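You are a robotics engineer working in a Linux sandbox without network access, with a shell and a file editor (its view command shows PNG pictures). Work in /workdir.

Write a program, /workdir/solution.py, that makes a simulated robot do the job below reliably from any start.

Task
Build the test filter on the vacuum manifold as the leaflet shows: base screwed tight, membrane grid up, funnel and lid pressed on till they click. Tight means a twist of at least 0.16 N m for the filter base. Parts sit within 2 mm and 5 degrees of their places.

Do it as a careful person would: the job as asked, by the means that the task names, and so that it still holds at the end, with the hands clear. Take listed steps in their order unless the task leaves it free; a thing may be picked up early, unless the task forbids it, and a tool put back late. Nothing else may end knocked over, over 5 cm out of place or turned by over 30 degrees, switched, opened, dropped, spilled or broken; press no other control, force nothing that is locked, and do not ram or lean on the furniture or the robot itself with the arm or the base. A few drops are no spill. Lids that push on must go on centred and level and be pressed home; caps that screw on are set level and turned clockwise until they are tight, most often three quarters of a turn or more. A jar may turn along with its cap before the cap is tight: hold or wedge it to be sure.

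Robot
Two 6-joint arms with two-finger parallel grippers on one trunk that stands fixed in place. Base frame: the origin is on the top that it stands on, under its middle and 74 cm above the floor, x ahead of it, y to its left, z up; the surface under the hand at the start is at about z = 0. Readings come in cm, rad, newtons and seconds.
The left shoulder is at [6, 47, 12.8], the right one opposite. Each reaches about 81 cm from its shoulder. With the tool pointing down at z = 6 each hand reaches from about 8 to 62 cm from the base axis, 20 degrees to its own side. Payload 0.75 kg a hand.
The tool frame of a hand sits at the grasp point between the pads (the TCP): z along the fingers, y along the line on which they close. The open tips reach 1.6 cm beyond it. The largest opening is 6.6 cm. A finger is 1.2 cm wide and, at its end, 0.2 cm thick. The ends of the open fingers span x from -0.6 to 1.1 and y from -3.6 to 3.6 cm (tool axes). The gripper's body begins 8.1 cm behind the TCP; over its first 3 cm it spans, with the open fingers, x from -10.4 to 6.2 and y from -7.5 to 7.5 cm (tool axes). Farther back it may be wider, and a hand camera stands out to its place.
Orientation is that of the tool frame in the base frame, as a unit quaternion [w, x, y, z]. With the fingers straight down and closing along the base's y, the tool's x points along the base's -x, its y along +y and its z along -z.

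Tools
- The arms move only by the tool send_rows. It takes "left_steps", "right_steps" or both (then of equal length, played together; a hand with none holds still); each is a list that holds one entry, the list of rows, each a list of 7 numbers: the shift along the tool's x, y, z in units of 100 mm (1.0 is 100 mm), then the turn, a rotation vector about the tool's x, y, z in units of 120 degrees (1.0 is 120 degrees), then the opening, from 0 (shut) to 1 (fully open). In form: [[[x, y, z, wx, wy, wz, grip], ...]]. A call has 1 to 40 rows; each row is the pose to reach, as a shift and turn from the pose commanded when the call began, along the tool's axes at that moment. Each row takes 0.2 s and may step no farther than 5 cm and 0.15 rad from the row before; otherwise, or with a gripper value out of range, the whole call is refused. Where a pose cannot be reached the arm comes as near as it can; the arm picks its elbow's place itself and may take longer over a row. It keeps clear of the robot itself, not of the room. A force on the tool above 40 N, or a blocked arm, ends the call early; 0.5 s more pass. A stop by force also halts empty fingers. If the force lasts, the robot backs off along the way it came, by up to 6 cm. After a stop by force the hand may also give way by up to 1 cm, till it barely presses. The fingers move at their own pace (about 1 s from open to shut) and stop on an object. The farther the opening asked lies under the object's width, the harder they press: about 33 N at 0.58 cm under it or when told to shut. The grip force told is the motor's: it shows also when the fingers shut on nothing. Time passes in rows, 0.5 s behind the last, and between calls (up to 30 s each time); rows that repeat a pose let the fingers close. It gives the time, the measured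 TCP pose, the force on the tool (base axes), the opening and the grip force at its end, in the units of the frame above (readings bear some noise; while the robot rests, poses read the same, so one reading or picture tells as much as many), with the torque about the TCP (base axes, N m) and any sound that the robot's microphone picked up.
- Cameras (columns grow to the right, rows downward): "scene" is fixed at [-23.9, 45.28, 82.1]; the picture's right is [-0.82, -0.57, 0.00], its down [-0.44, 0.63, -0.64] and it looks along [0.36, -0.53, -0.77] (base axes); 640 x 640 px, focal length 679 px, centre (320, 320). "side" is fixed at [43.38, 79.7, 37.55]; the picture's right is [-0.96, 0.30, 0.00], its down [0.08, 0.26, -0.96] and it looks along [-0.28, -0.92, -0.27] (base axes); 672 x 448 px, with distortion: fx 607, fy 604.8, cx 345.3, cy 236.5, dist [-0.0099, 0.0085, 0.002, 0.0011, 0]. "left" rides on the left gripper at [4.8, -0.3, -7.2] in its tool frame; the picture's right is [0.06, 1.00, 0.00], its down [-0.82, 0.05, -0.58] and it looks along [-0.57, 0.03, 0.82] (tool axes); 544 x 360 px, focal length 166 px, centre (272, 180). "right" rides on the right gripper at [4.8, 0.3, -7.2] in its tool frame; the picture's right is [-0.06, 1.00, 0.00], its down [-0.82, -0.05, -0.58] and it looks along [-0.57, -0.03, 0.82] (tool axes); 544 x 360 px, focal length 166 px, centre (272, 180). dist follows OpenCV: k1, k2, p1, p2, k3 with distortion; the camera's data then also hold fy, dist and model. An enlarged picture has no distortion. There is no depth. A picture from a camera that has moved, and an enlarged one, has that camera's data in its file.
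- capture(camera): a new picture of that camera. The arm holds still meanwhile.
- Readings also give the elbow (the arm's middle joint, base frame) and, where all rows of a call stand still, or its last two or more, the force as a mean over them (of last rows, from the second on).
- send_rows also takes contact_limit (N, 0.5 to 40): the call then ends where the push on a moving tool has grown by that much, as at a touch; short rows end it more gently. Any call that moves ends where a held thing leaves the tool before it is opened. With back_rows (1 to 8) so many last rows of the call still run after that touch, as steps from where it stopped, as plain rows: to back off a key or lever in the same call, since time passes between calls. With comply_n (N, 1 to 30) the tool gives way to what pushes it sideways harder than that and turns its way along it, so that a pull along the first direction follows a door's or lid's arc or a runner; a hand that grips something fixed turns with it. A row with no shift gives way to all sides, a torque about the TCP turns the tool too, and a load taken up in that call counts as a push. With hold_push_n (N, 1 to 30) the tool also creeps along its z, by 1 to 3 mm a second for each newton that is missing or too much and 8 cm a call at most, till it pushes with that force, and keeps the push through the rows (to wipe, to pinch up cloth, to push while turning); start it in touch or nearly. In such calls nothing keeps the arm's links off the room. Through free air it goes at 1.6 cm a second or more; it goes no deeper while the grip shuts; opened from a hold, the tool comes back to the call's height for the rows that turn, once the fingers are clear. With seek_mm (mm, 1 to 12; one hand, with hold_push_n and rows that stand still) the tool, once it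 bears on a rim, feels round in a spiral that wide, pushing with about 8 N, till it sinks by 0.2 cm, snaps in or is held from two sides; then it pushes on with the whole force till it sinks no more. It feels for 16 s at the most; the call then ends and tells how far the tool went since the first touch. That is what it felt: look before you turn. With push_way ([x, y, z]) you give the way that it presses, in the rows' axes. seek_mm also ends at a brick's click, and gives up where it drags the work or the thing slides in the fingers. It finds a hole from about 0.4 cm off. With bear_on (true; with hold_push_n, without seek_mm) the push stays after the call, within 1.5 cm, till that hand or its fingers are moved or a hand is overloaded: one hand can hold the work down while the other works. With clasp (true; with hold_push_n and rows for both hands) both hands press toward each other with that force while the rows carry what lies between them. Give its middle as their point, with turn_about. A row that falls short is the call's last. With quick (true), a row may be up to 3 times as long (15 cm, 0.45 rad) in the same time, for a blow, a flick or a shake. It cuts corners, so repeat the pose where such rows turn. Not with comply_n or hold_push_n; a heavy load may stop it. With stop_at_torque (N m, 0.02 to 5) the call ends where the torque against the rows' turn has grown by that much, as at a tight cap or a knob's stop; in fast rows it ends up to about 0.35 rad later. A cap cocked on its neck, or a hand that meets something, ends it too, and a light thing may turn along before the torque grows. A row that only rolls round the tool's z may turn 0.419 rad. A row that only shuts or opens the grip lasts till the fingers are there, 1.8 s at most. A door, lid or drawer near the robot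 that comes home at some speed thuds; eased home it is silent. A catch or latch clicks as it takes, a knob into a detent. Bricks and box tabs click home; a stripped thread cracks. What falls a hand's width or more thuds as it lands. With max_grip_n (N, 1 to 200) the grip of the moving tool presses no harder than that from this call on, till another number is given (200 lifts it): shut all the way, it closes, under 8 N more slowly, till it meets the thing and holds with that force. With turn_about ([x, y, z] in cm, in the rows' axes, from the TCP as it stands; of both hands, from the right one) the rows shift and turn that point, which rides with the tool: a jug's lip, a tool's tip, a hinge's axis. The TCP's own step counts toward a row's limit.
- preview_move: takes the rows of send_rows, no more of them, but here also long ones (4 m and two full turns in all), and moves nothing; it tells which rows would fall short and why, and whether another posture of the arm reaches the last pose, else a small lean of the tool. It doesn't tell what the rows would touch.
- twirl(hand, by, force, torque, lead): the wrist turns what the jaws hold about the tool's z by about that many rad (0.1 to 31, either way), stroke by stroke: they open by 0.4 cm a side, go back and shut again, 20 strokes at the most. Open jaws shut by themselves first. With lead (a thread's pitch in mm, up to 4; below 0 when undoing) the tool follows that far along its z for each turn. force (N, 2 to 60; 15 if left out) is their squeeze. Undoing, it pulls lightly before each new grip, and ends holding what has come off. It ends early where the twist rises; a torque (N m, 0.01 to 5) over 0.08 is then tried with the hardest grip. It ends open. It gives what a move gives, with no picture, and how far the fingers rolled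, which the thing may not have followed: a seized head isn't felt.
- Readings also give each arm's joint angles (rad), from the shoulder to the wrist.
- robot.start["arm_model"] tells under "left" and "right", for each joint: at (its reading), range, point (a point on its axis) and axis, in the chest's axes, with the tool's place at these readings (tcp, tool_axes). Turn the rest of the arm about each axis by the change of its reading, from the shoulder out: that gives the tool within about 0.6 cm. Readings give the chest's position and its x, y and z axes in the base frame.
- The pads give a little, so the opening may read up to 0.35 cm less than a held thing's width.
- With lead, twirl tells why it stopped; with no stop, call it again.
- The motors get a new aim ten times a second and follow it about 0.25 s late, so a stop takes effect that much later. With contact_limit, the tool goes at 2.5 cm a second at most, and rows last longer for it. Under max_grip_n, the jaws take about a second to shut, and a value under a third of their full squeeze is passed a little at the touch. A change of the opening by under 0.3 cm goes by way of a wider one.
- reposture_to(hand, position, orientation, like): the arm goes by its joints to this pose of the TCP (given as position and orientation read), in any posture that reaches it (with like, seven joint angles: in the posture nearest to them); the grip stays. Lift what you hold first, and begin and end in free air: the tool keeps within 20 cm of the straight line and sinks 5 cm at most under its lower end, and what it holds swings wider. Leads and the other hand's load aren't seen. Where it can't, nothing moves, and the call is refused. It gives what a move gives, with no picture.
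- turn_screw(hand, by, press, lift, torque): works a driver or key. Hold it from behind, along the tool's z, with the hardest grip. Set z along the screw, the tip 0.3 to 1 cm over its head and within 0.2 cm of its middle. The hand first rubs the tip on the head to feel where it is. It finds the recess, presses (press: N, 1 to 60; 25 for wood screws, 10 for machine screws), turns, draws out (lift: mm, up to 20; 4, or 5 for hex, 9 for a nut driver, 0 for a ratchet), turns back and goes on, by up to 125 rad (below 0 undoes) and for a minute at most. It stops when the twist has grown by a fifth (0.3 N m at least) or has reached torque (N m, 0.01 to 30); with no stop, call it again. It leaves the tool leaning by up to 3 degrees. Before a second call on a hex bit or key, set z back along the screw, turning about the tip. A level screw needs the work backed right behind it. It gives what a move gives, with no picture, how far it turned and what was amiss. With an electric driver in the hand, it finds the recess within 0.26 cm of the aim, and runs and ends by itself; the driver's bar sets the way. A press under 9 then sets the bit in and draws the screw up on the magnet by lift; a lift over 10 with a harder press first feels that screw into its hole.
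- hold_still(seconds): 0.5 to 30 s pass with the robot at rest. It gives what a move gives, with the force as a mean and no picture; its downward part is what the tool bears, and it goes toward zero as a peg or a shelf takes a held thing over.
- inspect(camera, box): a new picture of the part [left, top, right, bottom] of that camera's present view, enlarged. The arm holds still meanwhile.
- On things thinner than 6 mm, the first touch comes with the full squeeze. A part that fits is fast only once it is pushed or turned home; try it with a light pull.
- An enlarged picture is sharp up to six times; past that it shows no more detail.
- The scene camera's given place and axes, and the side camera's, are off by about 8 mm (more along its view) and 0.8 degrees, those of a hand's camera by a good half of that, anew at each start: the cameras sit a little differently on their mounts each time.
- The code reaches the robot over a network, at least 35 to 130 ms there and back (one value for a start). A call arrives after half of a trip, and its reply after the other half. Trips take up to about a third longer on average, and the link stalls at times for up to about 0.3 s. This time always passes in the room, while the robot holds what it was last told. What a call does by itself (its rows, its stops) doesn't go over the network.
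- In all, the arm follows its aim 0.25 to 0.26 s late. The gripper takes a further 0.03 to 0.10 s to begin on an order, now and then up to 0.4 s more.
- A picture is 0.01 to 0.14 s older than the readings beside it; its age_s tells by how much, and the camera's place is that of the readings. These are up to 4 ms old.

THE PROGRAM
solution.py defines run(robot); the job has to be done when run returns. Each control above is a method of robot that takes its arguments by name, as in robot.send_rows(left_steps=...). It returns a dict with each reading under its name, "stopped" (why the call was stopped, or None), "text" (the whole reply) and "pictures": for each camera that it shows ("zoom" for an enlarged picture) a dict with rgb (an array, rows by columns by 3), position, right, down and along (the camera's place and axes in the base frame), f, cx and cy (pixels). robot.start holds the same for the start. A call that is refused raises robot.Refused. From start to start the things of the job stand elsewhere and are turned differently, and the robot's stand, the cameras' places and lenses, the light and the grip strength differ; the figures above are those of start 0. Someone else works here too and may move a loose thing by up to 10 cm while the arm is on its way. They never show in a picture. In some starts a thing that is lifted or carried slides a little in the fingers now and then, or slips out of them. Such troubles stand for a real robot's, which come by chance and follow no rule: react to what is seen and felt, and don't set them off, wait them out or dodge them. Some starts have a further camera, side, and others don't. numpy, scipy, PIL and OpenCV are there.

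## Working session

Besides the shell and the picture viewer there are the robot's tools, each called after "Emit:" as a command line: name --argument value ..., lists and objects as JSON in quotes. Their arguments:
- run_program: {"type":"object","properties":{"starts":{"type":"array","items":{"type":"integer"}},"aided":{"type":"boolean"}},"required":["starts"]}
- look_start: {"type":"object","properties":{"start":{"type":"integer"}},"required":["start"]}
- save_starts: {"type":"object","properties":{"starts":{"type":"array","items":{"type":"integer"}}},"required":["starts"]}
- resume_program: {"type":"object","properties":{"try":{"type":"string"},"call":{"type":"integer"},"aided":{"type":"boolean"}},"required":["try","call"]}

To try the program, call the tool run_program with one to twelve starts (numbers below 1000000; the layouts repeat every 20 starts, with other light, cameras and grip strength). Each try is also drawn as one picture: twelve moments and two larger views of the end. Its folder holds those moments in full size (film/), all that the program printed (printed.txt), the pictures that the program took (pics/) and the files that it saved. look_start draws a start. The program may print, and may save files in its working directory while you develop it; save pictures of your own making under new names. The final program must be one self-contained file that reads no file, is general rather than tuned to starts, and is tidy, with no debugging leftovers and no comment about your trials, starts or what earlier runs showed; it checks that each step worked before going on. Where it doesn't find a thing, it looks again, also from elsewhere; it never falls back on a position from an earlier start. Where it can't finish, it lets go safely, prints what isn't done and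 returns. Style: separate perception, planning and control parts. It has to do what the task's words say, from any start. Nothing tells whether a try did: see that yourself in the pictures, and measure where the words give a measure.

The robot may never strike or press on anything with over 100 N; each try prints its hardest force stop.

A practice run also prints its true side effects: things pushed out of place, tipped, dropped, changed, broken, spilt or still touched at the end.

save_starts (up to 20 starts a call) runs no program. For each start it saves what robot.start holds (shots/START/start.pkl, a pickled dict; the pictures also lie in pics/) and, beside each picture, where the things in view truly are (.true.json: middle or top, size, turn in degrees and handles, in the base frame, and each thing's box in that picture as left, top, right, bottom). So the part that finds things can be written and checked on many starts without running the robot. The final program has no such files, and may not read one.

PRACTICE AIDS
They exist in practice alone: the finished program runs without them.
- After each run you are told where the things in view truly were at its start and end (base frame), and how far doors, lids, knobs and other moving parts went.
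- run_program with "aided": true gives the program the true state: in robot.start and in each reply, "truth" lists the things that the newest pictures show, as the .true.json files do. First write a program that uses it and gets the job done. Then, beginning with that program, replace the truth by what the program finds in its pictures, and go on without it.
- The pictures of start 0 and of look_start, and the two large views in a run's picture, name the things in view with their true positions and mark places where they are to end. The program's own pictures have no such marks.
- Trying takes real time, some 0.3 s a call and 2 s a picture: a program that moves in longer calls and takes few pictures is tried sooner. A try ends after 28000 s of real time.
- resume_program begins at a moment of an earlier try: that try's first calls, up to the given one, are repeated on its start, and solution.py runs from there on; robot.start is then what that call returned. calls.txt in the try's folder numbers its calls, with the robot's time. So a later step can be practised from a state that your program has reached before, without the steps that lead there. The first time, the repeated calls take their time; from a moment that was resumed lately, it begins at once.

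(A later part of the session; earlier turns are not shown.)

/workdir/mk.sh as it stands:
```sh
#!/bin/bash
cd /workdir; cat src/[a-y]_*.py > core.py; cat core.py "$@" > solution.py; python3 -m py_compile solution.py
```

```bash
cd /workdir; cat src/e_plan.py src/f_arm.py
```

```text
# ======================================================================================
# Planning: clear grasps and routes
# ======================================================================================

FEET = {"left": np.array([6.0, 47.0, 0.0]), "right": np.array([6.0, -47.0, 0.0])}    # of the arms
SHOULDER = 12.8                         # its height
REACH = 59.0                            # from the shoulder to the wrist, with a little to spare
WRIST = 20.0                            # how far it is behind the TCP
MAX_LEAN = 1.0                          # of the tool near the bench
RIGHTING = -50                          # the slant, in degrees, of a hold that can stand a lying part up
SLANTS = ((0, 10, -10, 20, -20, -32), (RIGHTING, 90, -90, -140))    # of holds: gentle, and for fallen parts


@dataclass
class Block:
    """An obstacle on the bench: an upright box with rounded corners, or with no sides a cylinder."""
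    pose: np.ndarray
    radius: float
    top: float
    half: tuple = (0.0, 0.0)

    def distance(self, points):
        flat = apply(inverse(self.pose), points)[..., :2]
        side = np.linalg.norm(np.maximum(abs(flat) - self.half, 0), axis=-1) - self.radius
        above = points[..., 2] - self.top
        return np.hypot(np.maximum(side, 0), np.maximum(above, 0)) + np.minimum(np.maximum(side, above), 0)


def robot_blocks():
    pole = [Block(upright((x, 0, 0)), radius, top)
            for x, radius, top in ((0, 4.6, 4.5), (0, 3.3, 9), (-2, 2, 16), (-5, 2, 26), (-8, 2, 60))]
    return pole + [Block(upright(foot), 9.0, 2.0) for foot in FEET.values()]


def manifold_blocks(pose, built):
    return [Block(pose, 0, PLATE[2], PLATE[:2]), Block(pose, 1.7, 5.8, (8.5, 0)),
            Block(pose, 3.0 if built else 1.5, stack_top(built))]


def part_block(part, pose):
    body = apply(pose, part_body(part))
    middle = body.mean(0) * (1, 1, 0)
    return Block(upright(middle), np.hypot(*(body - middle)[:, :2].T).max(), body[:, 2].max())


def easel_blocks(pose):
    """The leaning leaflet as a flight of steps, and the wall behind it."""
    depth, width, top = EASEL
    steps = [Block(pose @ upright((depth * rise, 0, 0)), 0, top * (rise + 1 / 16), (depth * (1 - rise), width))
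             for rise in np.arange(8) / 8]
    return steps + [Block(pose @ upright((depth + 15, 0, 0)), 0, 100, (10, 60))]


def gripper_points(opening):
    """Points on the outside of the gripper, in the tool frame."""
    fingers = [(0.2 + x * (0.6 + 0.2 * back), side * (opening / 2 + 0.2 + 0.3 * back), TIP - back)
               for back in (0, 2, 4, 6, 8) for x in (-1, 1) for side in (-1, 1)]
    rail = [(x, y, z) for x in (-3, 0, 3) for y in np.linspace(-7.5, 7.5, 7) for z in (-8.1, -12)]
    mounts = ((4, -6.5), (6.2, -6.5), (6.2, -11), (-6, -9), (-10.4, -10), (-14, -12), (-14, -17))
    return np.array(fingers + rail + [(x, y, z) for x, z in mounts for y in (-2.5, 0, 2.5)])


def distances(blocks, points):
    return np.min([block.distance(points) for block in blocks], axis=0)


def clearances(blocks, poses, points):
    """For each pose of the tool, how near these points of it come to any block."""
    return distances(blocks, np.array([apply(pose, points) for pose in poses])).min(-1)


def raised(pose, height):
    return make_pose(UP * height) @ pose


def over(goal, pose, gap):
    """The tool's pose at a gap above a goal, for a tool that comes straight down from this pose.

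    The arm misreads its tilt, so what stands upright seems to lean: the tool keeps to the place
    where the goal's axis passes its present height.
    """
    height = pose[2, 3] - goal[2, 3]
    return make_pose(UP * gap + height * (goal[:3, 2] / goal[2, 2] - UP) * (lean(goal) < 0.12)) @ goal


def blend(start, end, share):
    step = share * offset(start, end)
    return make_pose(start[:3, 3] + step[:3], turn(step[3:]) @ start[:3, :3])


def fill_in(poses, stride, swing=0.12):
    """The poses along straight legs through these, at most a stride and a swing apart."""
    path = []
    for start, end in zip(poses, poses[1:]):
        leg = offset(start, end)
        count = int(max(np.linalg.norm(leg[:3]) / stride, np.linalg.norm(leg[3:]) / swing)) + 1
        path += [blend(start, end, (k + 1) / count) for k in range(count)]
    return path


def bearing(hand, position):
    """The heading from the arm's foot to a place."""
    return np.arctan2(*(position - FEET[hand])[1::-1])


def headroom(hand, pose):
    """How much higher the arm can hold the tool than in this pose."""
    wrist = apply(pose, -UP * WRIST) - FEET[hand]
    return np.sqrt(max(REACH ** 2 - wrist[0] ** 2 - wrist[1] ** 2, 0)) + SHOULDER - wrist[2]


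def spare_reach(hand, part, places):
    """How much farther from the arm a part could lie, and the fingers still get over it."""
    farthest = np.sqrt(REACH ** 2 - (part.height + 3 + WRIST - SHOULDER) ** 2)
    return farthest - np.linalg.norm((places - FEET[hand])[..., :2], axis=-1)


def wrist_roll(hand, pose):
    return (yaw_of(pose) - bearing(hand, pose[:3, 3]) + np.pi) % (2 * np.pi) - np.pi


def halfway(hand, start, goal, place):
    """The tool over a place, with its wrist rolled half of the way: the short way round may be barred."""
    return pointing_down(place, bearing(hand, place) + (wrist_roll(hand, start) + wrist_roll(hand, goal)) / 2)


def plain_hold(part, slant=0.0):
    """A hold is the tool's pose in the frame of the part. This one leans about the line of closing."""
    beyond = min(part.height - part.grip[1], 2 * TIP) / 2       # from the middle of the contact to the fingertips
    balance = max(part.grip[1] - 2, 0) * (1 - np.cos(slant))    # a tall part that lies is held nearer to its middle
    contact = pointing_down(UP * (part.grip[1] + beyond + 0.4 * abs(np.sin(slant)) - balance), 0)
    forward = beyond * (1 - abs(slant) / np.pi) - TIP
    return contact @ make_pose(rotation=turn((0, slant, 0))) @ make_pose(UP * forward)


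def squared(hold):
    """The same hold on a round part, closing along the part's y axis."""
    return upright((0, 0, 0), -yaw_of(hold)) @ hold


def tool_pose(pose, yaw, hold):
    """The tool's pose, as near to a heading as can be, that has this hold on a round part at that pose."""
    ahead = np.cross(turn(UP * yaw)[:, 1], pose[:3, 2])
    ahead /= np.linalg.norm(ahead)
    return make_pose(pose[:3, 3], np.column_stack([ahead, np.cross(pose[:3, 2], ahead), pose[:3, 2]])) @ squared(hold)


def reach_down(part, pose, tool):
    """How far the fingertips are below the top of a part."""
    return apply(pose, part_body(part))[:, 2].max() - apply(tool, UP * TIP)[2]


def stance_room(pose, blocks):
    """How much room the open gripper has on its way down to a pose."""
    return clearances(blocks, [raised(pose, height) for height in (0, 4, 8)], gripper_points(OPENING)).min()


def stance_choices(hand, pose, holds, blocks, tried=(), best_roll=0.0):
    """(heading, hold) for the tool on a part at that pose, the best first: clear of all else, upright, untried."""
    ahead, body, choices = bearing(hand, pose[:3, 3]), gripper_points(OPENING)[20:], []
    for roll in np.radians(np.arange(-165, 166, 15)):
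        if abs(turn(UP * (ahead + roll))[:, 1] @ pose[:3, 2]) > 0.14:
            continue
        for hold in holds:
            tool = tool_pose(pose, ahead + roll, hold)
            room = stance_room(tool, blocks)
            if room > 0.3 and lean(tool) < MAX_LEAN and apply(tool, body)[:, 2].min() > 1.2:
                alike = sum(np.linalg.norm(offset(tool, other) * (0.1, 0.1, 0.1, 1, 1, 1)) < 0.4 for other in tried)
                cost = 3 / min(room, 5.0) + 12 * max(lean(hold), lean(tool)) + 0.5 * abs(abs(roll) - best_roll)
                choices.append((cost + 2 * alike, ahead + roll, hold))
    return [choice[1:] for choice in sorted(choices, key=lambda choice: choice[0])]


def can_stand_up(hand, part, pose, blocks):
    """Whether the arm gets such a hold on a lying part that it can then stand it up."""
    stances = stance_choices(hand, pose, [plain_hold(part, np.radians(RIGHTING))], blocks)
    return any(headroom(hand, tool_pose(pose, *stance)) > 3 for stance in stances)


def put_down_choices(hand, spot, part, hold, blocks):
    """Stances that put a carried part on a spot: upright if the tool can lean so far, else on its side.

    It is then laid across the arm, where the wrist can lean toward either end of it.
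    """
    if lean(hold) < MAX_LEAN:
        return stance_choices(hand, spot, [hold], blocks)
    laying = min((lying(part, way * np.radians(88)) @ squared(hold) for way in (1, -1)), key=lean)
    stances = stance_choices(hand, spot, [laying], blocks, best_roll=1.4)
    return sorted(stances, key=lambda s: not can_stand_up(hand, part, tool_pose(spot, *s) @ inverse(hold), blocks))


def route_choices(hand, start, goal, blocks, points, lowest):
    """Clear routes, the best first: up, across by way of a corner, and down."""
    def at_height(pose, height):
        return raised(pose, max(min(height - pose[2, 3], headroom(hand, pose)), 0))

    middle = (start[:3, 3] + goal[:3, 3]) / 2
    corners = [middle] + [np.array([x, y, 0]) for x in (13, 20, 27) for y in (start[1, 3], middle[1], goal[1, 3])]
    needed, routes = min(1.5, clearances(blocks, [start, goal], points).min() - 0.3), []
    for height in np.unique(np.maximum([middle[2], 12, 16, 20, 24, 28], max(min(start[2, 3], goal[2, 3]), lowest))):
        for corner in corners:
            between = at_height(halfway(hand, start, goal, corner * (1, 1, 0)), height)
            route = [start, at_height(start, height), between, at_height(goal, height), goal]
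            room = clearances(blocks, fill_in(route, 2.0, 0.25), points)
            if room.min() > needed and between[2, 3] >= min(start[2, 3], goal[2, 3]) - 0.1:
                length = np.linalg.norm(np.diff([pose[:3, 3] for pose in route], axis=0), axis=1).sum()
                routes.append((length + 2 * np.maximum(4 - room, 0).sum(), route[1:]))
    return [route for _, route in sorted(routes, key=lambda entry: entry[0])]


def free_spots(part, hands, blocks):
    """Places on the bench with room around them that all these hands reach, the best first."""
    spots = grid((8, -30), (32, 30), 1.0).reshape(-1, 3)
    spare = np.min([spare_reach(hand, part, spots) for hand in hands], axis=0)
    low, high = (distances(blocks, spots + UP * height) for height in (0, part.grip[1] + 9))
    merit = np.min([low - part.radius, high - 5, spare], axis=0)
    order = np.argsort(0.02 * np.linalg.norm(spots - (18, 0, 0), axis=1) - np.minimum(merit, 10))
    return [spots[i] for i in order if low[i] > part.radius + 1.5 and spare[i] > 0.5]


class Bench:
    """What is known of the things on the bench."""

    def __init__(self):
        self.site = None                    # where the manifold stands
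        self.manifold = None                # its pose, as the building arm reads it
        self.built = []                     # the parts that are in place on it
        self.easel = []
        self.loose = list(PARTS)            # the parts that lie on the bench
        self.poses = {}                     # how they were last seen
        self.misses = []                    # spots where a close look has not found the part that is sought
        self.stops = []                     # spots where it has been put down before
        self.tried = []                     # poses of the tool in which it has not been got hold of

    def blocks(self, without=None):
        stacked = [part for part in PARTS if part not in self.loose and part is not without]
        stack = [] if self.site is None else manifold_blocks(self.site, stacked)
        parts = [part_block(part, pose) for part, pose in self.poses.items() if part is not without]
        return robot_blocks() + stack + self.easel + parts

    def seat(self, part):
        return self.manifold @ make_pose(UP * part.seat)

    def open_spots(self, eye, sight):
        """A grid over the bench, and where on it a loose part may lie within sight of an eye."""
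        spots = grid((-8, -50), (50, 50), 0.35)
        blocks = robot_blocks() + [Block(upright(spot), 2.0, 1.0) for spot in self.misses]
        return spots, ((distances(blocks, spots) > 0) & (distances(self.easel, spots + UP * 3) > -1.5)
                       & (np.linalg.norm((spots - eye)[..., :2], axis=-1) < sight * eye[2]))

    def strike_out(self, part):
        self.misses.append(self.poses.pop(part)[:3, 3] * (1, 1, 0))


# ======================================================================================
# Control: the cameras and the arms
# ======================================================================================


class Trouble(Exception):
    """A step has not worked."""


class Link:
    """Passes calls on to the robot, and counts the snap fits that are heard to be fast."""

    def __init__(self, robot):
        self.robot, self.start = robot, robot.start
        self.clicks = self.snaps = 0

    def call(self, name, **arguments):
        try:
            reply = getattr(self.robot, name)(**arguments)
        except self.robot.Refused as refusal:
            raise Trouble(f"the robot has refused a call ({refusal})") from refusal
        for sound in re.findall("snap|click|pop", " ".join(re.findall("heard:.*", reply["text"]))):
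            self.clicks += sound != "pop"
            self.snaps = max(self.snaps - 1, 0) if sound == "pop" else self.snaps + 1
        return reply


class Eye:
    """A camera, and the pose of what carries it."""
    sight = 2.0             # how far aside its measures can be trusted, in heights of the camera

    def __init__(self, link, name, pose=np.eye(4)):
        picture = link.start["pictures"][name]
        self.link, self.name, self.pose = link, name, pose
        self.mount = inverse(pose) @ camera_pose(picture)       # where the robot says it sits on its carrier
        self.camera = self.mount                                # where it has been measured to sit
        self.bench = bench_colour(picture["rgb"])
        self.first = View(picture, self.bench)

    def look(self, points=None):
        """A view in the base frame, enlarged about the points if any are given."""
        if points is None:
            picture = self.link.call("capture", camera=self.name)["pictures"][self.name]
        else:
            pixels = self.first.project(apply(self.first.camera @ inverse(self.pose @ self.camera), points))
            box = zoom_box(pixels, self.first.size)
            picture = self.link.call("inspect", camera=self.name, box=box)["pictures"]["zoom"]
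        self.pose = camera_pose(picture) @ inverse(self.mount)
        return View(picture, self.bench, self.pose @ self.camera)

    def fingers(self):
        return []

    def measure_part(self, part, guess, shift, tilt, search):
        view = self.look(apply(guess, part_body(part, 0.5 + 0.7 * search)))
        seen_through = part is FUNNEL and reach_down(part, guess, self.pose) > 0
        hidden = cover(view, [] if seen_through else self.fingers())
        fallen = part.drums and tilt_of(guess) > 0.5
        fit = fit_shape(view, lambda eye: solid_contours(part, eye) if fallen else rim_contours(part.rims, eye),
                        guess, shift, tilt, search, hidden)
        if part is DISC:        # its empty recess in the base has the same outline
            fit.support *= 1 - view.share("orange", apply(fit.pose, round_body([(1.2, DISC.height)]))).mean()
        return fit

    def track(self, part, pose):
        """The pose of a part that has just been seen at about that one."""
        fit = self.measure_part(part, pose, 0.5, 0.03, 0.6)
        if fit.support < 0.45:
            raise Trouble("it is not seen clearly")
        return fit.pose

    def identify(self, part, spot, any_way_up=False):
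        """The part's pose, if a close look shows it at that spot."""
        fit = self.measure_part(part, upright(spot), (1.5, 1.5, 0.3), 0.05, 1.0)
        if any_way_up and part.lies and fit.support < 0.8:
            view = self.look(spot + part_body(part, 3.5))
            other = fit_any_way_up(view, part, spot, cover(view, self.fingers()))
            fit = other if tilt_of(other.pose) > 0.5 and other.support > 0.6 else fit
        if fit.support < 0.5 or fit.count < 30:
            return None
        if part is DISC and self.identify(RING, spot) is not None:      # the membrane has the same outline
            return None
        return fit.pose


class Arm(Eye):
    """An arm with the camera on its gripper. All poses are as this arm reads them."""
    sight = 1.2

    def __init__(self, link, hand):
        self.hand, self.opening = hand, 1.0
        self.note(link.start)
        super().__init__(link, hand, self.pose)
        self.home = pointing_down(FEET[hand] * (0, 0.9, 0) + (21, 0, 30), 0)

    def note(self, reply):
        w, *xyz = reply[f"{self.hand}_orientation"]
        self.pose = make_pose(reply[f"{self.hand}_position"], Rotation.from_quat([*xyz, w]).as_matrix())
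        self.width, self.elbow = reply[f"{self.hand}_width"], np.array(reply[f"{self.hand}_elbow"])
        self.force = np.array(reply[f"{self.hand}_ft_force"])
        return reply

    # ---- moving -----------------------------------------------------------------------

    def steps(self, path, origin):
        rows, last = [], np.zeros(3)
        for leg in (inverse(origin) @ pose for pose in path):
            vector = turn_vector(leg[:3, :3])
            if np.linalg.norm(vector - last) > np.pi:       # more than half a turn from the origin
                vector *= 1 - 2 * np.pi / np.linalg.norm(vector)
            rows.append([*leg[:3, 3] / 10, *vector / (2 * np.pi / 3), self.opening])
            last = vector
        return {f"{self.hand}_steps": [np.array(rows).tolist()]}

    def send(self, path, origin, **options):
        return self.note(self.link.call("send_rows", **self.steps(path, origin), **options))

    def preview(self, route):
        """What the robot has against a route; nothing if it is in reach."""
        path = fill_in([self.pose] + route, 8.0, 0.5)
        text = self.link.call("preview_move", **self.steps(path, self.pose))["text"]
        return text if "fall short" in text else ""

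    def follow(self, route, stride=3.0, **options):
        """Moves along straight legs through these poses."""
        path = [self.pose] + fill_in([self.pose] + route, stride)
        for first in range(0, len(path) - 1, 40):
            reply = self.send(path[first + 1:first + 41], path[first], **options)
            if reply["stopped"]:
                raise Trouble(reply["stopped"])

    def settle(self, goal, across, along, stride=0.5, slack=3.5):
        """Creeps to a pose, against the joints' friction, till the readings agree with it.

        It rises or sinks in short strides, and sinks only while it is in line with the goal. It
        gives up where it bears or pulls on something, or trails the way down by more than the slack.
        """
        start, asked = self.pose[2, 3], 0.0
        for _ in range(14 + int(abs(goal[2, 3] - start) / stride)):
            error = offset(self.pose, goal)
            if aside(self.pose, goal) < across and abs(error[2]) < along and np.linalg.norm(error[3:]) < 0.02:
                return
            step = error * (0.8, 0.8, 0.8, 0.4, 0.4, 0.7)
            in_line = aside(self.pose, goal) < across + 0.12
            step[2] = np.clip(step[2], -stride * in_line, stride * (1.0 if in_line else 0.5))
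            asked += step[2]
            if self.pose[2, 3] - start - asked > slack or -np.sign(asked) * self.force[2] > 18:
                return
            self.follow([make_pose(self.pose[:3, 3] + step[:3], turn(step[3:]) @ self.pose[:3, :3])], 1.0)

    def guide(self, aim, gaps, across):
        """Comes down to each of these heights over a goal that aim() measures anew; gives the goal."""
        goal = aim()
        for gap in gaps:
            for _ in range(3):
                self.settle(over(goal, self.pose, gap), across + 0.03 * gap, 0.12 + 0.1 * gap)
                if self.pose[2, 3] - goal[2, 3] > gap + 1.0:
                    raise Trouble("something is in the way")
                goal = aim()
                if aside(self.pose, over(goal, self.pose, gap)) < 2 * across + 0.03 * gap:
                    break
        return goal

    def grip(self, width):
        self.opening = float(np.clip(width / OPENING, 0, 1))
        self.send([self.pose] * 3, self.pose)

    def push(self, force, **options):
        """Bears straight down with that force."""
        self.send([self.pose] * 7, self.pose, hold_push_n=force, push_way=(-self.pose[2, :3]).tolist(), **options)

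    def swing(self, angle):
        """Swings the tool down about a point of the upper arm.

        That loads shoulder and elbow as a force from straight below does, and leaves the wrist
        slack, so that what the fingers press on is not shoved sideways.
        """
        pivot = make_pose(0.6 * (FEET[self.hand] + UP * SHOULDER) + 0.4 * self.elbow)
        axis = turn(UP * bearing(self.hand, self.pose[:3, 3]))[:, 1]
        angles = np.linspace(0, angle, int(abs(angle) / 0.02) + 2)[1:]
        self.send([pivot @ make_pose(rotation=turn(axis * a)) @ inverse(pivot) @ self.pose for a in angles], self.pose)

    def roll(self, angle, pace, **options):
        """Turns clockwise about the tool's own axis, by that pace a row; tells whether it has been stopped."""
        angles = np.linspace(0, angle, int(abs(angle) / pace) + 2)[1:]
        path = [self.pose @ make_pose(rotation=turn((0, 0, angle))) for angle in angles]
        return bool(self.send(path, self.pose, **options)["stopped"])

    # ---- looking ----------------------------------------------------------------------

    def fingers(self):
        return [apply(self.pose, body) for body in finger_bodies(self.width)]

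    def calibrate(self):
        """Measures where the camera sits from how it sees the open fingertips."""
        self.bench = bench_colour(self.look().rgb)
        view = self.look(apply(self.pose, [(x, y, z) for x in (-1, 2) for y in (-5, 5) for z in (-1, 2.5)]))
        fit = fit_shape(view, lambda eye: finger_contours(self.width), self.pose, 0.8, 0.008, 1.5)
        if fit.support > 0.8:
            self.camera = inverse(fit.pose) @ view.camera
        return fit.support > 0.8

    def measure_manifold(self, guess, built, tilt, search, load=None):
        """Fits the manifold's plate; then tilts that pose till the parts built on it fit as well."""
        view = self.look(apply(guess, rectangle(*PLATE[:2] + 1 + 0.6 * search, PLATE[2], 2)))
        carried = [apply(load.pose, part_body(load.part))] if load else []
        hidden = cover(view, self.fingers() + carried + [apply(guess, body) for body in manifold_bodies(built)])
        fit = fit_shape(view, lambda eye: plate_contours(), guess, (2, 2, 0.5), tilt, search, hidden)
        if built:
            hidden = cover(view, self.fingers() + ([] if load and load.part is FUNNEL else carried))
            stack = refine_shape(view, lambda eye: stack_contours(built, eye), fit.pose, 0.01, 0.02,
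                                 view.focal / 14, hidden)
            fit.pose = stack.pose if stack.count > 12 else fit.pose
        return fit
```

```bash
cd /workdir; cat src/g_job.py
```

```text
# ======================================================================================
# Control: the job
# ======================================================================================

LOOKOUTS = (((22, 32), 45), ((24, 20), -140), ((20, 12), 100), ((26, 26), -40))    # place and roll (degrees)
TIGHT = 0.22                # N m
SWING = 1.35                # of the wrist to either side, when it turns the base
PUSHES = (4, 7, 10, 13, 16, 20, 25)
PUSHED_IN = (BASE, FUNNEL)  # the other parts sink into their seats by themselves
ATTEMPTS = 9


@dataclass
class Load:
    arm: Arm
    part: Part
    hold: np.ndarray
    resting: bool = True        # it would stay where it is if the fingers opened

    @property
    def pose(self):
        return self.arm.pose @ inverse(self.hold)


class Job:
    def __init__(self, robot):
        self.link = Link(robot)
        self.arms = {hand: Arm(self.link, hand) for hand in FEET}
        self.scene = Eye(self.link, "scene")
        self.builder = None                 # the arm nearer to the manifold
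        self.bench = Bench()
        self.load = None

    # ---- finding things ---------------------------------------------------------------

    def prepare(self):
        """Measures the hand cameras, and finds the manifold, the easel and the parts."""
        for arm in self.arms.values():
            arm.follow([make_pose((-4, 0, 4)) @ arm.pose])
            for share in (0.7, 0.55, 0.85, 1.0):
                arm.follow([pointing_down(arm.home[:3, 3] * (1, share, 1), 0)])
                if arm.calibrate():
                    break
            else:
                raise Trouble(f"the {arm.hand} camera does not show the fingertips")
            arm.follow([arm.home])
        bench, view = self.bench, self.scene.look()
        rough, easel = search_manifold(view), search_easel([self.scene.first, view])
        bench.easel = easel_blocks(easel)
        self.find_manifold(rough)
        # The hand measures better than the far camera, whose error is taken to be the same all over the bench.
        shift = make_pose((bench.site[:3, 3] - rough[:3, 3]) * (aside(bench.site, rough) < 12))
        self.scene.camera, bench.easel = shift @ self.scene.mount, easel_blocks(shift @ easel)
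        self.survey(self.builder)
        for part in PARTS:
            if part not in bench.poses:
                self.locate(part)

    def find_manifold(self, site):
        """Measures the manifold from right above it, with the arm that is to build on it."""
        for _ in range(4):
            self.builder = arm = self.arms["left" if site[1, 3] > 0 else "right"]
            self.clear_away(arm)
            self.travel(arm, pointing_down(site[:3, 3] + (1, 0, 21), 0))
            fit = arm.measure_manifold(search_manifold(arm.look()), [], 0.1, 2.0)
            expected, site = site, levelled(fit.pose, arm.pose[2, 3])
            if fit.support > 0.7 and aside(site, expected) < 3:
                self.bench.site, self.bench.manifold = site, fit.pose
                return
        raise Trouble("the manifold was not found")

    def survey(self, eye, sought=None):
        """Notes the loose parts that a camera shows; tells whether the one sought is among them."""
        bench, view, seen = self.bench, eye.look(), []
        spots, free = bench.open_spots(view.camera[:3, 3], eye.sight)
        for part in bench.loose:
            floor, count = (0.05, 6) if part is sought else (0.2, 1)
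            for spot in search_part(view, part, spots, free, floor)[:count]:
                pose = eye.identify(part, spot, part is sought)
                if pose is not None:
                    bench.poses[part] = pose
                    seen.append(part)
                    break
        return sought in seen

    def locate(self, part):
        """Looks for a loose part from above; if its place is still not known, with each hand."""
        bench = self.bench
        self.survey(self.scene, part)
        if part not in bench.poses:
            self.clear_away()
            self.survey(self.scene, part)
        for (x, y), roll in LOOKOUTS:
            for hand, side in (("left", 1), ("right", -1)):
                if part not in bench.poses:
                    arm, place = self.arms[hand], np.array([x, side * y, 22.0])
                    self.clear_away(arm)
                    self.travel(arm, pointing_down(place, bearing(hand, place) - side * np.radians(roll)))
                    self.survey(arm, part)
        return part in bench.poses

    def measure_seat(self, part, search=0.6):
        """Measures the seat anew. A plate that is half hidden by the load tells little of its tilt."""
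        tilt = 0.01 * search if self.load else 0.04
        fit = self.builder.measure_manifold(self.bench.manifold, self.bench.built, tilt, search, self.load)
        if fit.support < 0.6:
            raise Trouble("the manifold is not seen clearly")
        self.bench.manifold = fit.pose
        return self.bench.seat(part)

    def measure_hold(self):
        """Measures how the carried part lies in the fingers now."""
        load = self.load
        fit = load.arm.measure_part(load.part, load.pose, 0.3, 0.03, 0.6)
        if fit.support < 0.4 or load.arm.width < load.part.grip[0] - 0.8:
            raise Trouble("it is not in the fingers as it was")
        load.hold = inverse(fit.pose) @ load.arm.pose
        return load.hold

    def find_on_stack(self, part):
        """The part's pose, if it lies on or about its seat."""
        arm = self.builder
        lookout = tool_pose(self.bench.seat(part), 0, raised(plain_hold(part), part.height - part.grip[1] + 2))
        if aside(arm.pose, lookout) > 1.5:
            self.clear_away(arm)
            self.travel(arm, lookout)
        elif abs(yaw_of(arm.pose)) > 0.1:
            arm.follow([halfway(arm.hand, arm.pose, lookout, lookout[:3, 3]), lookout])
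        seat = self.measure_seat(part, 1.2)
        for search in (1.2, 3.0):
            fit = arm.measure_part(part, seat, 0.7, 0.1, search)
            if fit.support > 0.5:
                return fit.pose
        return None

    # ---- moving about -----------------------------------------------------------------

    def find_route(self, arm, goal, onward=(), tries=8):
        points, lowest = gripper_points(arm.width), FUNNEL.height + TIP + 2
        blocks = self.bench.blocks(self.load and self.load.part)
        if self.load and self.load.arm is arm:
            points = np.vstack([points, apply(inverse(self.load.hold), part_body(self.load.part)[::3])])
            if all(part in self.bench.poses for part in self.bench.loose):
                lowest = points[:, 2].max() + 3
        for route in route_choices(arm.hand, arm.pose, goal, blocks, points, lowest)[:tries]:
            objection = arm.preview(route + list(onward))
            if not objection:
                return route
            if onward and "no clear posture" in objection:
                break
        return None

    def travel(self, arm, goal):
        route = self.find_route(arm, goal, tries=20)
        if route is None:
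            raise Trouble(f"the {arm.hand} arm has no clear route")
        arm.follow(route, 2.0 if self.load else 3.5)

    def clear_away(self, keep=None):
        for arm in self.arms.values():
            if arm is not keep and aside(arm.pose, arm.home) > 4:
                self.travel(arm, arm.home)

    def go_over(self, arm, part, pose, stances):
        """Brings the tool over a pose of a part, ready for the first of these stances that it can take; gives that."""
        self.clear_away(arm)
        for stance in stances:
            down = tool_pose(pose, *stance)
            clear = 1 if self.load else reach_down(part, pose, down) + 1
            height = min(clear + (2 if self.load else 5), headroom(arm.hand, down) + 1)
            route = height > clear and self.find_route(arm, raised(down, height), [down, raised(down, -1.5)])
            if route:
                arm.follow(route, 2.0 if self.load else 3.5)
                return stance
        return None

    # ---- picking up and putting down --------------------------------------------------

    def grasp(self, arm, part, pose, yaw, hold):
        """Comes down round a part that is in view, and grips it."""
        def aim():
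            nonlocal pose
            pose = arm.track(part, pose)
            return tool_pose(pose, yaw, hold)

        goal = tool_pose(pose, yaw, hold)
        clear = reach_down(part, pose, goal)
        if arm.pose[2, 3] - goal[2, 3] > clear + 3:
            arm.follow([over(goal, arm.pose, clear + 2)], 0.7)
        arm.guide(aim, (clear + 0.7, clear - 1.3, 0.0) if clear > 2 else (clear + 0.7, 0.0), 0.08)
        arm.grip(0)
        if abs(arm.width - part.grip[0] + 0.15) > 0.4:
            raise Trouble("the fingers have missed it")
        self.load = Load(arm, part, inverse(pose) @ arm.pose)

    def approach(self, part):
        """Brings an arm over a loose part, the building arm if it can; gives the arm and its stance."""
        bench, arms = self.bench, sorted(self.arms.values(), key=lambda arm: arm is not self.builder)
        for slants, arm in product(SLANTS, arms):
            holds = [plain_hold(part, np.radians(slant)) for slant in slants]
            for _ in range(4):
                before = bench.poses[part]
                if spare_reach(arm.hand, part, before[:3, 3]) < 0:
                    break
                arm.grip(part.grip[0] + 2.4)
                stances = stance_choices(arm.hand, before, holds, bench.blocks(part), bench.tried)
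                stance = self.go_over(arm, part, before, stances)
                if stance is None:
                    break
                if not self.survey(arm, part):
                    bench.strike_out(part)
                    raise Trouble("it is not where it was seen")
                down = tool_pose(bench.poses[part], *stance)
                if (aside(before, bench.poses[part]) < 2.5 and stance_room(down, bench.blocks(part)) > 0.3
                        and not arm.preview([down, raised(down, -1.5)])):
                    return arm, stance
        bench.strike_out(part)
        raise Trouble("neither arm gets at it")

    def pick_up(self, part):
        bench = self.bench
        if not self.locate(part):
            bench.misses = []
            bench.loose.remove(part)
            raise Trouble("it was not found on the bench")
        arm, stance = self.approach(part)
        bench.tried.append(tool_pose(bench.poses[part], *stance))
        self.grasp(arm, part, bench.poses[part], *stance)
        bench.loose.remove(part)
        del bench.poses[part]
        bench.misses, bench.tried = [], []
        self.lift(2)
        self.measure_hold()

    def lift(self, height):
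        self.load.resting = False
        self.load.arm.settle(raised(self.load.arm.pose, height), 0.3, 0.5, 0.8)

    def release(self):
        """Opens the fingers and draws them straight up, clear of the part."""
        load, arm, self.load = self.load, self.load.arm, None
        clear = arm.pose[2, 3] + reach_down(load.part, load.pose, arm.pose) + 1.5
        arm.grip(load.part.grip[0] + 2.4)       # a hand that has been pressing sinks as it opens
        arm.settle(raised(arm.pose, clear - arm.pose[2, 3]), 0.2, 0.6)

    def put_down(self):
        """Stands the carried part on a free spot that the building arm reaches."""
        arm, part, bench = self.load.arm, self.load.part, self.bench
        spots = free_spots(part, {arm.hand, self.builder.hand}, bench.blocks(part))
        spots.sort(key=lambda spot: sum(np.linalg.norm(spot - stop) < 2.5 for stop in bench.stops))
        for spot in spots[:40:4]:
            stances = put_down_choices(arm.hand, upright(spot), part, self.load.hold, bench.blocks(part))
            stance = self.go_over(arm, part, upright(spot), stances)
            if stance:
                break
        else:
            raise Trouble("there is no room to put it down")
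        down = tool_pose(upright(spot), *stance)
        bench.stops.append(spot)
        arm.settle(raised(down, 1.2), 0.3, 0.3, 0.8)
        arm.settle(raised(down, -1.5), 0.3, 0.1, 0.3, 1.1)
        if arm.pose[2, 3] - down[2, 3] > 1.5:
            self.lift(2)
            raise Trouble("something is in the way")
        bench.loose.append(part)
        bench.poses[part] = self.load.pose
        self.release()

    def let_go(self):
        if self.load and self.load.resting:
            self.release()
        elif self.load:
            self.put_down()

    # ---- building ---------------------------------------------------------------------

    def take(self, part):
        """Gets a good hold on the part with the building arm, wherever it is."""
        if not self.load and part not in self.bench.loose:
            pose = self.find_on_stack(part)
            if pose is None:
                self.bench.loose.append(part)
            else:
                return self.grasp(self.builder, part, pose, 0, plain_hold(part))
        for _ in range(4):
            if not self.load:
                self.pick_up(part)
            if self.load.arm is self.builder and lean(self.load.hold) < 0.07:
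                return
            self.put_down()
        raise Trouble("the building arm gets no level hold on it")

    def misfit(self):
        """The carried part's pose, as seen from its seat."""
        self.measure_hold()
        return inverse(self.measure_seat(self.load.part)) @ self.load.pose

    def has_entered(self):
        misfit = self.misfit()
        return np.hypot(*misfit[:2, 3]) < 0.7 and misfit[2, 3] < self.load.part.entry - 0.55

    def set_on(self):
        """Lowers the carried part, centred and level, into its seat."""
        load, arm, part = self.load, self.load.arm, self.load.part

        def aim():
            # Low over the base, the disc's mirroring side cannot be told from the recess.
            if part is not DISC or load.pose[2, 3] > self.bench.seat(part)[2, 3] + 1.0:
                self.measure_hold()
            return tool_pose(self.measure_seat(part) @ make_pose(UP * part.entry), 0, load.hold)

        if aside(load.pose, self.bench.seat(part)) > 1.5:
            self.lift(0)
            self.clear_away(arm)
            self.travel(arm, tool_pose(self.bench.seat(part) @ make_pose(UP * (part.entry + 3)), 0, load.hold))
            self.measure_seat(part, 2.0)
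        elif part in PUSHED_IN and self.has_entered():
            return
        else:
            self.lift(1.5)
        goal = arm.guide(aim, (1.0, 0.25), 0.05)
        arm.settle(raised(goal, -part.lead), 0.13 if part in PUSHED_IN else 0.08, 0.12, 0.2, 0.9)
        if part in PUSHED_IN:
            arm.push(3)
            if not self.has_entered():
                arm.push(4, seek_mm=3)
                if not self.has_entered():
                    raise Trouble("it has not entered its seat")
        elif aside(arm.pose, aim()) > 0.25:
            raise Trouble("it has strayed from its seat")
        load.resting = True

    def regrip(self, yaw):
        """Takes a new grip on the base at this heading. The open fingers pass round it with little to spare."""
        arm = self.builder
        arm.grip(OPENING)
        for _ in range(5):
            pose = make_pose(arm.track(BASE, self.load.pose)[:3, 3], self.bench.manifold[:3, :3])
            arm.settle(tool_pose(pose, yaw_of(arm.pose), plain_hold(BASE)), 0.12, 0.3)
            if abs(yaw_of(arm.pose) - yaw) < 0.25:
                break
            arm.roll(yaw_of(arm.pose) - yaw, 0.2, stop_at_torque=TIGHT)
        arm.grip(0)
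        if arm.width < BASE.grip[0] - 0.8:
            raise Trouble("it is not in the fingers as it was")

    def stroke(self, way):
        """Turns the base clockwise (1) or back (-1) with a new grip; tells how far it has gone."""
        arm = self.builder
        self.regrip(way * SWING)
        start = yaw_of(arm.pose)
        arm.roll(2 * way * SWING, 0.07, stop_at_torque=TIGHT if way > 0 else 3 * TIGHT)
        return abs(yaw_of(arm.pose) - start)

    def screw_tight(self):
        """Screws the base down till a new stroke is stopped at once; takes it off again if it has jammed."""
        self.builder.roll(SWING, 0.07, stop_at_torque=TIGHT)
        for strokes in range(1, 17):
            if self.stroke(1) < 0.4:
                break
        else:
            self.regrip(0)
            raise Trouble("it does not get tight")
        self.regrip(0)
        if self.misfit()[2, 3] > 0.35:
            for _ in range(strokes):
                self.stroke(-1)
            self.regrip(0)
            self.lift(1.5)
            raise Trouble("it has jammed on its thread")

    def press_funnel(self, snaps):
        """Presses the gripped funnel harder and harder, till so many snap fits are fast."""
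        for force in PUSHES:
            if self.link.snaps < snaps:
                self.builder.push(force)
        # A click that comes while a picture is taken is not heard.
        if self.link.snaps < snaps and self.misfit()[2, 3] < 0.11:
            self.link.snaps = snaps

    def press_lid(self):
        """Presses on the lid's knob with the shut fingers, till it clicks."""
        arm, pose, clicks = self.builder, self.check_place(LID, 0.45), self.link.clicks
        arm.grip(0)
        arm.settle(tool_pose(pose, 0, pointing_down((0.1, 0, LID.height + TIP + 0.8), 0)), 0.1, 0.25)
        swung = 0.0
        while self.link.clicks == clicks and arm.force[2] < 25 and swung < 0.2:
            arm.swing(0.014)
            swung += 0.014
        arm.swing(-swung - 0.08)
        arm.grip(OPENING)

    def refasten_funnel(self):
        """Grips the funnel under the lid and presses it home again."""
        arm, pose = self.builder, self.check_place(LID, 0.45)
        yaw, snaps = bearing(arm.hand, pose[:3, 3]), self.link.snaps
        arm.grip(OPENING)
        arm.follow([pointing_down(arm.pose[:3, 3], yaw)])
        self.grasp(arm, CAPPED, arm.measure_part(LID, pose, 0.7, 0.1, 1.2).pose, yaw, plain_hold(CAPPED))
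        self.press_funnel(snaps + 1)
        self.release()

    def close_lid(self, lid):
        """Presses the lid on. That may tear the funnel loose, which is heard as a pop."""
        self.let_go()
        for press, snaps in ((self.refasten_funnel, 1), (self.press_lid, 2), (self.refasten_funnel, 2)):
            if self.link.snaps < snaps:
                press()
        self.check_place(lid)
        if self.link.snaps < 2:
            raise Trouble("it has not clicked")

    def check_place(self, part, proud=0.2):
        """Looks that the part sits centred and level, and at most so far proud of its seat; gives its pose."""
        pose = self.find_on_stack(part)
        if pose is None:
            raise Trouble("it is not on its seat")
        misfit = inverse(self.bench.seat(part)) @ pose
        if np.hypot(*misfit[:2, 3]) > 0.22 or not -0.3 < misfit[2, 3] < proud or tilt_of(misfit) > 0.085:
            raise Trouble("it does not sit right")
        return pose

    def install(self, part):
        self.take(part)
        self.set_on()
        if part is BASE:
            self.screw_tight()
        elif part is FUNNEL:
            self.press_funnel(1)
        self.release()
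        self.check_place(part, 0.45 if part is LID else 0.2)
        if part is FUNNEL and self.link.snaps < 1:
            raise Trouble("it has not clicked")

    def recover(self, part):
        """After a step has failed: notes a lost part, and draws empty fingers back from the bench."""
        if self.load:
            arm = self.load.arm
            arm.grip(0)
            if arm.width > part.grip[0] - 0.8:
                return
            self.load = None
            if aside(arm.pose, self.bench.manifold) > 6:
                self.bench.loose.append(part)
        for arm in self.arms.values():
            if arm.opening < 0.5 or arm.pose[2, 3] < 12:
                arm.grip(OPENING)
                arm.settle(raised(arm.pose, 3), 0.3, 0.6)
                arm.follow([raised(arm.pose, 3)])
                self.survey(arm, part)

    def persist(self, step, part):
        """Tries a step till it has worked; every third time it begins with empty hands."""
        for attempt in range(ATTEMPTS):
            try:
                if attempt % 3 == 0:
                    self.let_go()
                return step(part)
            except Trouble as trouble:
                print(f"{part.name}: {trouble}")
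                self.recover(part)
        raise Trouble(f"the {part.name} could not be fitted")

    def build(self):
        self.prepare()
        for part in PARTS:
            self.persist(self.install, part)
            if part is LID:
                self.persist(self.close_lid, part)
            self.bench.built.append(part)
            self.bench.stops = []

    def finish(self):
        """Lets go of what is carried, and parks both arms."""
        self.let_go()
        self.clear_away()


def run(robot):
    job = Job(robot)
    for stage in (job.build, job.finish):
        try:
            stage()
        except Trouble as trouble:
            print(f"Stopped: {trouble}.")
    missing = [part.name for part in PARTS if part not in job.bench.built]
    print(f"Not done: {', '.join(missing)}." if missing else "The filter is built.")
```

```bash
cd /workdir; ./mk.sh; mkdir -p /tmp/sm; cd /tmp/sm && python3 -c "import runpy; runpy.run_path('/workdir/solution.py')"; cd /workdir; grep -n "import\|open(" solution.py; md5sum solution.py; cp solution.py tmp/final_v1.py; awk 'length>120' solution.py | wc -l
```

```text
9:import re
10:from dataclasses import dataclass, replace
11:from itertools import product
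13:import cv2
14:import numpy as np
15:from scipy.ndimage import gaussian_filter1d, maximum_filter
16:from scipy.spatial.transform import Rotation
e935eddcc19cdfe9370104d5a6a8b84a  solution.py
0
```

Emit:
run_program --starts '[200,201,202,203,204,205,206,207,208,209,210,211]' --aided false

```text
start 200: the program ran to its end; ended at 764 s after 885 calls; force stops 0; side effects: none; picture: runs/040_start200/film.png
truly, at the start (base frame, cm): support disc middle [31.2, 22.0, 0.5], turned 89.0 degrees; membrane ring middle [16.1, -36.8, 0.5], turned -167.0 degrees; filter base middle [28.6, -19.3, 1.8], turned 140.0 degrees; filter funnel middle [28.5, 1.0, 3.8], turned 145.0 degrees; vented lid middle [10.1, 32.0, 1.3], turned 159.0 degrees; leaflet middle [51.2, -4.2, 13.3], turned -89.0 degrees
truly, at the end (base frame, cm): support disc middle [18.0, -5.0, 11.2], turned -103.0 degrees; membrane ring middle [18.0, -5.0, 11.6], turned 146.0 degrees; filter base middle [18.0, -5.0, 9.3], turned 93.0 degrees; filter funnel middle [18.0, -5.0, 14.5], turned 80.0 degrees; vented lid middle [18.0, -5.0, 18.8], turned 107.0 degrees
support disc: it is not seen clearly
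The filter is built.

start 201: the program ran to its end; ended at 738 s after 885 calls; force stops 0; side effects: none; picture: runs/040_start201/film.png
truly, at the start (base frame, cm): support disc middle [32.0, 16.6, 0.5], turned -159.0 degrees; membrane ring middle [6.0, -33.7, 0.5], turned -25.0 degrees; filter base middle [1.5, -14.9, 1.8], turned -6.0 degrees; filter funnel middle [19.5, 15.7, 3.8], turned 66.0 degrees; vented lid middle [0.2, 23.3, 1.3], turned -119.0 degrees; leaflet middle [43.5, -14.8, 13.3], turned -103.0 degrees
truly, at the end (base frame, cm): support disc middle [18.0, -5.0, 11.2], turned 109.0 degrees; membrane ring middle [18.0, -5.0, 11.6], turned -93.0 degrees; filter base middle [18.0, -5.0, 9.3], turned -59.0 degrees; filter funnel middle [18.0, -5.0, 14.5], turned 11.0 degrees; vented lid middle [18.0, -5.0, 18.8], turned -139.0 degrees; leaflet middle [43.5, -14.8, 13.3], turned -103.0 degrees
membrane ring: it is not seen clearly
The filter is built.

start 202: the program ran to its end; ended at 661 s after 755 calls; force stops 0; side effects: none; picture: runs/040_start202/film.png
truly, at the start (base frame, cm): support disc middle [20.0, 6.1, 0.5], turned 104.0 degrees; membrane ring middle [8.5, 22.5, 0.5], turned 56.0 degrees; filter base middle [17.5, 21.3, 1.8], turned 28.0 degrees; filter funnel middle [7.7, -12.4, 3.8], turned -51.0 degrees; vented lid middle [22.4, -9.0, 1.3], turned 22.0 degrees
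truly, at the end (base frame, cm): support disc middle [12.0, 5.0, 11.2], turned -100.0 degrees; membrane ring middle [12.0, 5.0, 11.6], turned 99.0 degrees; filter base middle [12.0, 5.0, 9.3], turned 99.0 degrees; filter funnel middle [12.0, 5.0, 14.5], turned 6.0 degrees; vented lid middle [12.0, 5.0, 18.8], turned 94.0 degrees
The filter is built.

start 203: the program ran to its end; ended at 687 s after 730 calls; force stops 0; side effects: none; picture: runs/040_start203/film.png
truly, at the start (base frame, cm): support disc middle [30.8, 11.8, 0.5], turned 0.0 degrees; membrane ring middle [12.6, -25.7, 0.5], turned 63.0 degrees; filter base middle [29.6, -10.3, 1.8], turned -116.0 degrees; filter funnel middle [9.5, 32.3, 3.8], turned 40.0 degrees; vented lid middle [0.6, 20.4, 1.3], turned -17.0 degrees; leaflet middle [48.9, -1.4, 13.3], turned -89.0 degrees
truly, at the end (base frame, cm): support disc middle [18.0, 5.0, 11.2], turned 54.0 degrees; membrane ring middle [18.0, 5.0, 11.6], turned 114.0 degrees; filter base middle [18.0, 5.0, 9.3], turned -40.0 degrees; filter funnel middle [18.0, 5.0, 14.5], turned 121.0 degrees; vented lid middle [18.0, 5.0, 18.8], turned 83.0 degrees
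The filter is built.

start 204: the program ran to its end; ended at 949 s after 1073 calls; force stops 1, the hardest at 49 N; side effects: none; picture: runs/040_start204/film.png
truly, at the start (base frame, cm): support disc middle [24.1, 39.6, 0.5], turned -73.0 degrees; membrane ring middle [5.7, -9.3, 0.5], turned 128.0 degrees; filter base middle [20.1, -17.1, 1.8], turned -146.0 degrees; filter funnel middle [9.1, 12.6, 3.8], turned 50.0 degrees; vented lid middle [16.2, 28.8, 1.3], turned 50.0 degrees
truly, at the end (base frame, cm): support disc middle [18.0, 5.0, 11.2], turned -70.0 degrees; membrane ring middle [18.0, 5.0, 11.6], turned -141.0 degrees; filter base middle [18.0, 5.0, 9.3], turned -107.0 degrees; filter funnel middle [18.0, 5.0, 14.5], turned -110.0 degrees; vented lid middle [18.0, 5.0, 18.8], turned 121.0 degrees
filter base: it is not seen clearly
filter base: it is not seen clearly
filter base: stopped in row 4 (left hand): the force on the tool passed its limit at 49 N (the readings are from after the stop); the commanded pose is now the measured one
support disc: stopped in row 1 (left hand): the held thing left the tool; the commanded pose is now the measured one
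filter funnel: stopped in row 8 (left hand): the held thing left the tool; the commanded pose is now the measured one
The filter is built.

start 205: the program ran to its end; ended at 866 s after 970 calls; force stops 1, the hardest at 52 N; side effects: none; picture: runs/040_start205/film.png
truly, at the start (base frame, cm): support disc middle [1.5, 8.7, 0.5], turned -96.0 degrees; membrane ring middle [25.8, -7.9, 0.5], turned -130.0 degrees; filter base middle [15.4, -15.4, 1.8], turned 73.0 degrees; filter funnel middle [3.7, -11.6, 3.8], turned -136.0 degrees; vented lid middle [24.7, 19.9, 1.3], turned 10.0 degrees; leaflet middle [47.2, -3.9, 13.3], turned -96.0 degrees
truly, at the end (base frame, cm): support disc middle [18.0, 5.0, 11.2], turned -29.0 degrees; membrane ring middle [18.0, 5.0, 11.6], turned -97.0 degrees; filter base middle [18.0, 5.0, 9.3], turned 120.0 degrees; filter funnel middle [18.0, 5.0, 14.5], turned -85.0 degrees; vented lid middle [18.0, 5.0, 18.8], turned -37.0 degrees
The filter is built.

start 206: the program ran to its end; ended at 739 s after 810 calls; force stops 0; side effects: none; picture: runs/040_start206/film.png
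truly, at the start (base frame, cm): support disc middle [7.4, 10.0, 0.5], turned -177.0 degrees; membrane ring middle [11.3, -23.1, 0.5], turned -93.0 degrees; filter base middle [10.8, -7.4, 1.8], turned 85.0 degrees; filter funnel middle [15.4, 16.0, 3.8], turned -48.0 degrees; vented lid middle [35.7, 10.1, 1.3], turned 85.0 degrees; leaflet middle [43.6, -18.9, 13.3], turned -91.0 degrees
truly, at the end (base frame, cm): support disc middle [18.0, -5.0, 11.2], turned 127.0 degrees; membrane ring middle [18.0, -5.0, 11.6], turned -134.0 degrees; filter base middle [18.0, -5.0, 9.3], turned 93.0 degrees; filter funnel middle [18.0, -5.0, 14.5], turned -143.0 degrees; vented lid middle [18.0, -5.0, 18.8], turned -7.0 degrees; leaflet middle [43.6, -18.9, 13.3], turned -91.0 degrees
membrane ring: it is not seen clearly
The filter is built.

start 207: the program ran to its end; ended at 736 s after 859 calls; force stops 0; side effects: none; picture: runs/040_start207/film.png
truly, at the start (base frame, cm): support disc middle [15.5, -33.2, 0.5], turned 70.0 degrees; membrane ring middle [30.1, 22.3, 0.5], turned 76.0 degrees; filter base middle [20.6, 4.8, 1.8], turned 36.0 degrees; filter funnel middle [28.2, -21.6, 3.8], turned -65.0 degrees; vented lid middle [30.2, -8.8, 1.3], turned 12.0 degrees
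truly, at the end (base frame, cm): support disc middle [12.0, 5.0, 11.2], turned 147.0 degrees; membrane ring middle [12.1, 5.0, 11.6], turned 119.0 degrees; filter base middle [12.0, 5.0, 9.3], turned 109.0 degrees; filter funnel middle [12.0, 5.0, 14.5], turned 71.0 degrees; vented lid middle [12.0, 5.0, 18.8], turned 86.0 degrees
filter funnel: stopped in row 8 (right hand): the held thing left the tool; the commanded pose is now the measured one
vented lid: it is not seen clearly
The filter is built.

start 208: the program ran to its end; ended at 606 s after 663 calls; force stops 0; side effects: none; picture: runs/040_start208/film.png
truly, at the start (base frame, cm): support disc middle [7.1, -10.0, 0.5], turned 51.0 degrees; membrane ring middle [18.5, -21.1, 0.5], turned 75.0 degrees; filter base middle [29.5, -31.5, 1.8], turned -149.0 degrees; filter funnel middle [21.9, 22.3, 3.8], turned 18.0 degrees; vented lid middle [9.5, 14.9, 1.3], turned -28.0 degrees; leaflet middle [39.1, 2.0, 13.3], turned -88.0 degrees
truly, at the end (base frame, cm): support disc middle [18.0, -5.0, 11.2], turned -20.0 degrees; membrane ring middle [18.0, -5.0, 11.6], turned 13.0 degrees; filter base middle [18.0, -5.0, 9.3], turned -163.0 degrees; filter funnel middle [18.0, -5.0, 14.5], turned -100.0 degrees; vented lid middle [18.0, -5.0, 18.8], turned -130.0 degrees
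The filter is built.

start 209: the program ran to its end; ended at 719 s after 819 calls; force stops 0; side effects: none; picture: runs/040_start209/film.png
truly, at the start (base frame, cm): support disc middle [9.4, -5.5, 0.5], turned -36.0 degrees; membrane ring middle [10.2, -17.2, 0.5], turned 62.0 degrees; filter base middle [2.4, -29.6, 1.8], turned -68.0 degrees; filter funnel middle [16.0, 29.9, 3.8], turned 58.0 degrees; vented lid middle [9.9, 5.3, 1.3], turned -101.0 degrees; leaflet middle [42.8, -15.9, 13.3], turned -90.0 degrees
truly, at the end (base frame, cm): support disc middle [18.0, -5.0, 11.2], turned 56.0 degrees; membrane ring middle [18.0, -5.0, 11.6], turned 39.0 degrees; filter base middle [18.0, -5.0, 9.3], turned -169.0 degrees; filter funnel middle [18.0, -5.0, 14.5], turned -10.0 degrees; vented lid middle [18.0, -5.0, 18.8], turned 128.0 degrees; leaflet middle [42.8, -15.9, 13.3], turned -90.0 degrees
support disc: the left arm has no clear route
The filter is built.

start 210: the program ran to its end; ended at 741 s after 856 calls; force stops 0; side effects: none; picture: runs/040_start210/film.png
truly, at the start (base frame, cm): support disc middle [33.7, 19.5, 0.5], turned -33.0 degrees; membrane ring middle [9.7, -0.1, 0.5], turned 153.0 degrees; filter base middle [3.1, -20.1, 1.8], turned 33.0 degrees; filter funnel middle [20.9, 19.4, 3.8], turned -125.0 degrees; vented lid middle [10.7, 18.4, 1.3], turned 45.0 degrees; leaflet middle [38.5, -11.5, 13.3], turned -104.0 degrees
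truly, at the end (base frame, cm): support disc middle [18.0, -5.0, 11.2], turned 152.0 degrees; membrane ring middle [18.0, -5.0, 11.6], turned 8.0 degrees; filter base middle [18.0, -5.0, 9.3], turned -60.0 degrees; filter funnel middle [18.0, -5.0, 14.5], turned 122.0 degrees; vented lid middle [18.0, -5.0, 18.8], turned -60.0 degrees; leaflet middle [38.5, -11.5, 13.3], turned -104.0 degrees
The filter is built.

start 211: the program ran to its end; ended at 626 s after 715 calls; force stops 0; side effects: none; picture: runs/040_start211/film.png
truly, at the start (base frame, cm): support disc middle [2.9, 24.9, 0.5], turned -144.0 degrees; membrane ring middle [15.5, -18.4, 0.5], turned -47.0 degrees; filter base middle [33.1, -4.1, 1.8], turned 162.0 degrees; filter funnel middle [3.4, 12.0, 3.8], turned 160.0 degrees; vented lid middle [17.8, 36.9, 1.3], turned 104.0 degrees; leaflet middle [50.1, 8.3, 13.3], turned -88.0 degrees
truly, at the end (base frame, cm): support disc middle [18.0, 5.0, 11.2], turned -35.0 degrees; membrane ring middle [18.0, 5.0, 11.6], turned 6.0 degrees; filter base middle [18.0, 5.0, 9.3], turned -123.0 degrees; filter funnel middle [18.0, 5.0, 14.5], turned -134.0 degrees; vented lid middle [18.0, 5.0, 18.8], turned 151.0 degrees
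filter funnel: it is not where it was seen
The filter is built.
```

```bash
cd /workdir; ls runs/040_start205 | head; wc -l runs/040_start205/calls.txt; grep -n -i "force\|stop" runs/040_start205/calls.txt | grep -v stop_at_torque | cut -c1-220 | head -20; head -5 runs/040_start205/calls.txt | cut -c1-250; grep -n -i "limit" runs/040_start204/calls.txt | cut -c1-220 | head
```

```text
calls.txt
film
film.png
pics
printed.txt
solution.py
970 runs/040_start205/calls.txt
1 1.1 s send_rows
2 3.1 s send_rows
3 3.2 s capture
4 3.3 s inspect
5 4.9 s send_rows
```

View /workdir/runs/040_start205/film.png

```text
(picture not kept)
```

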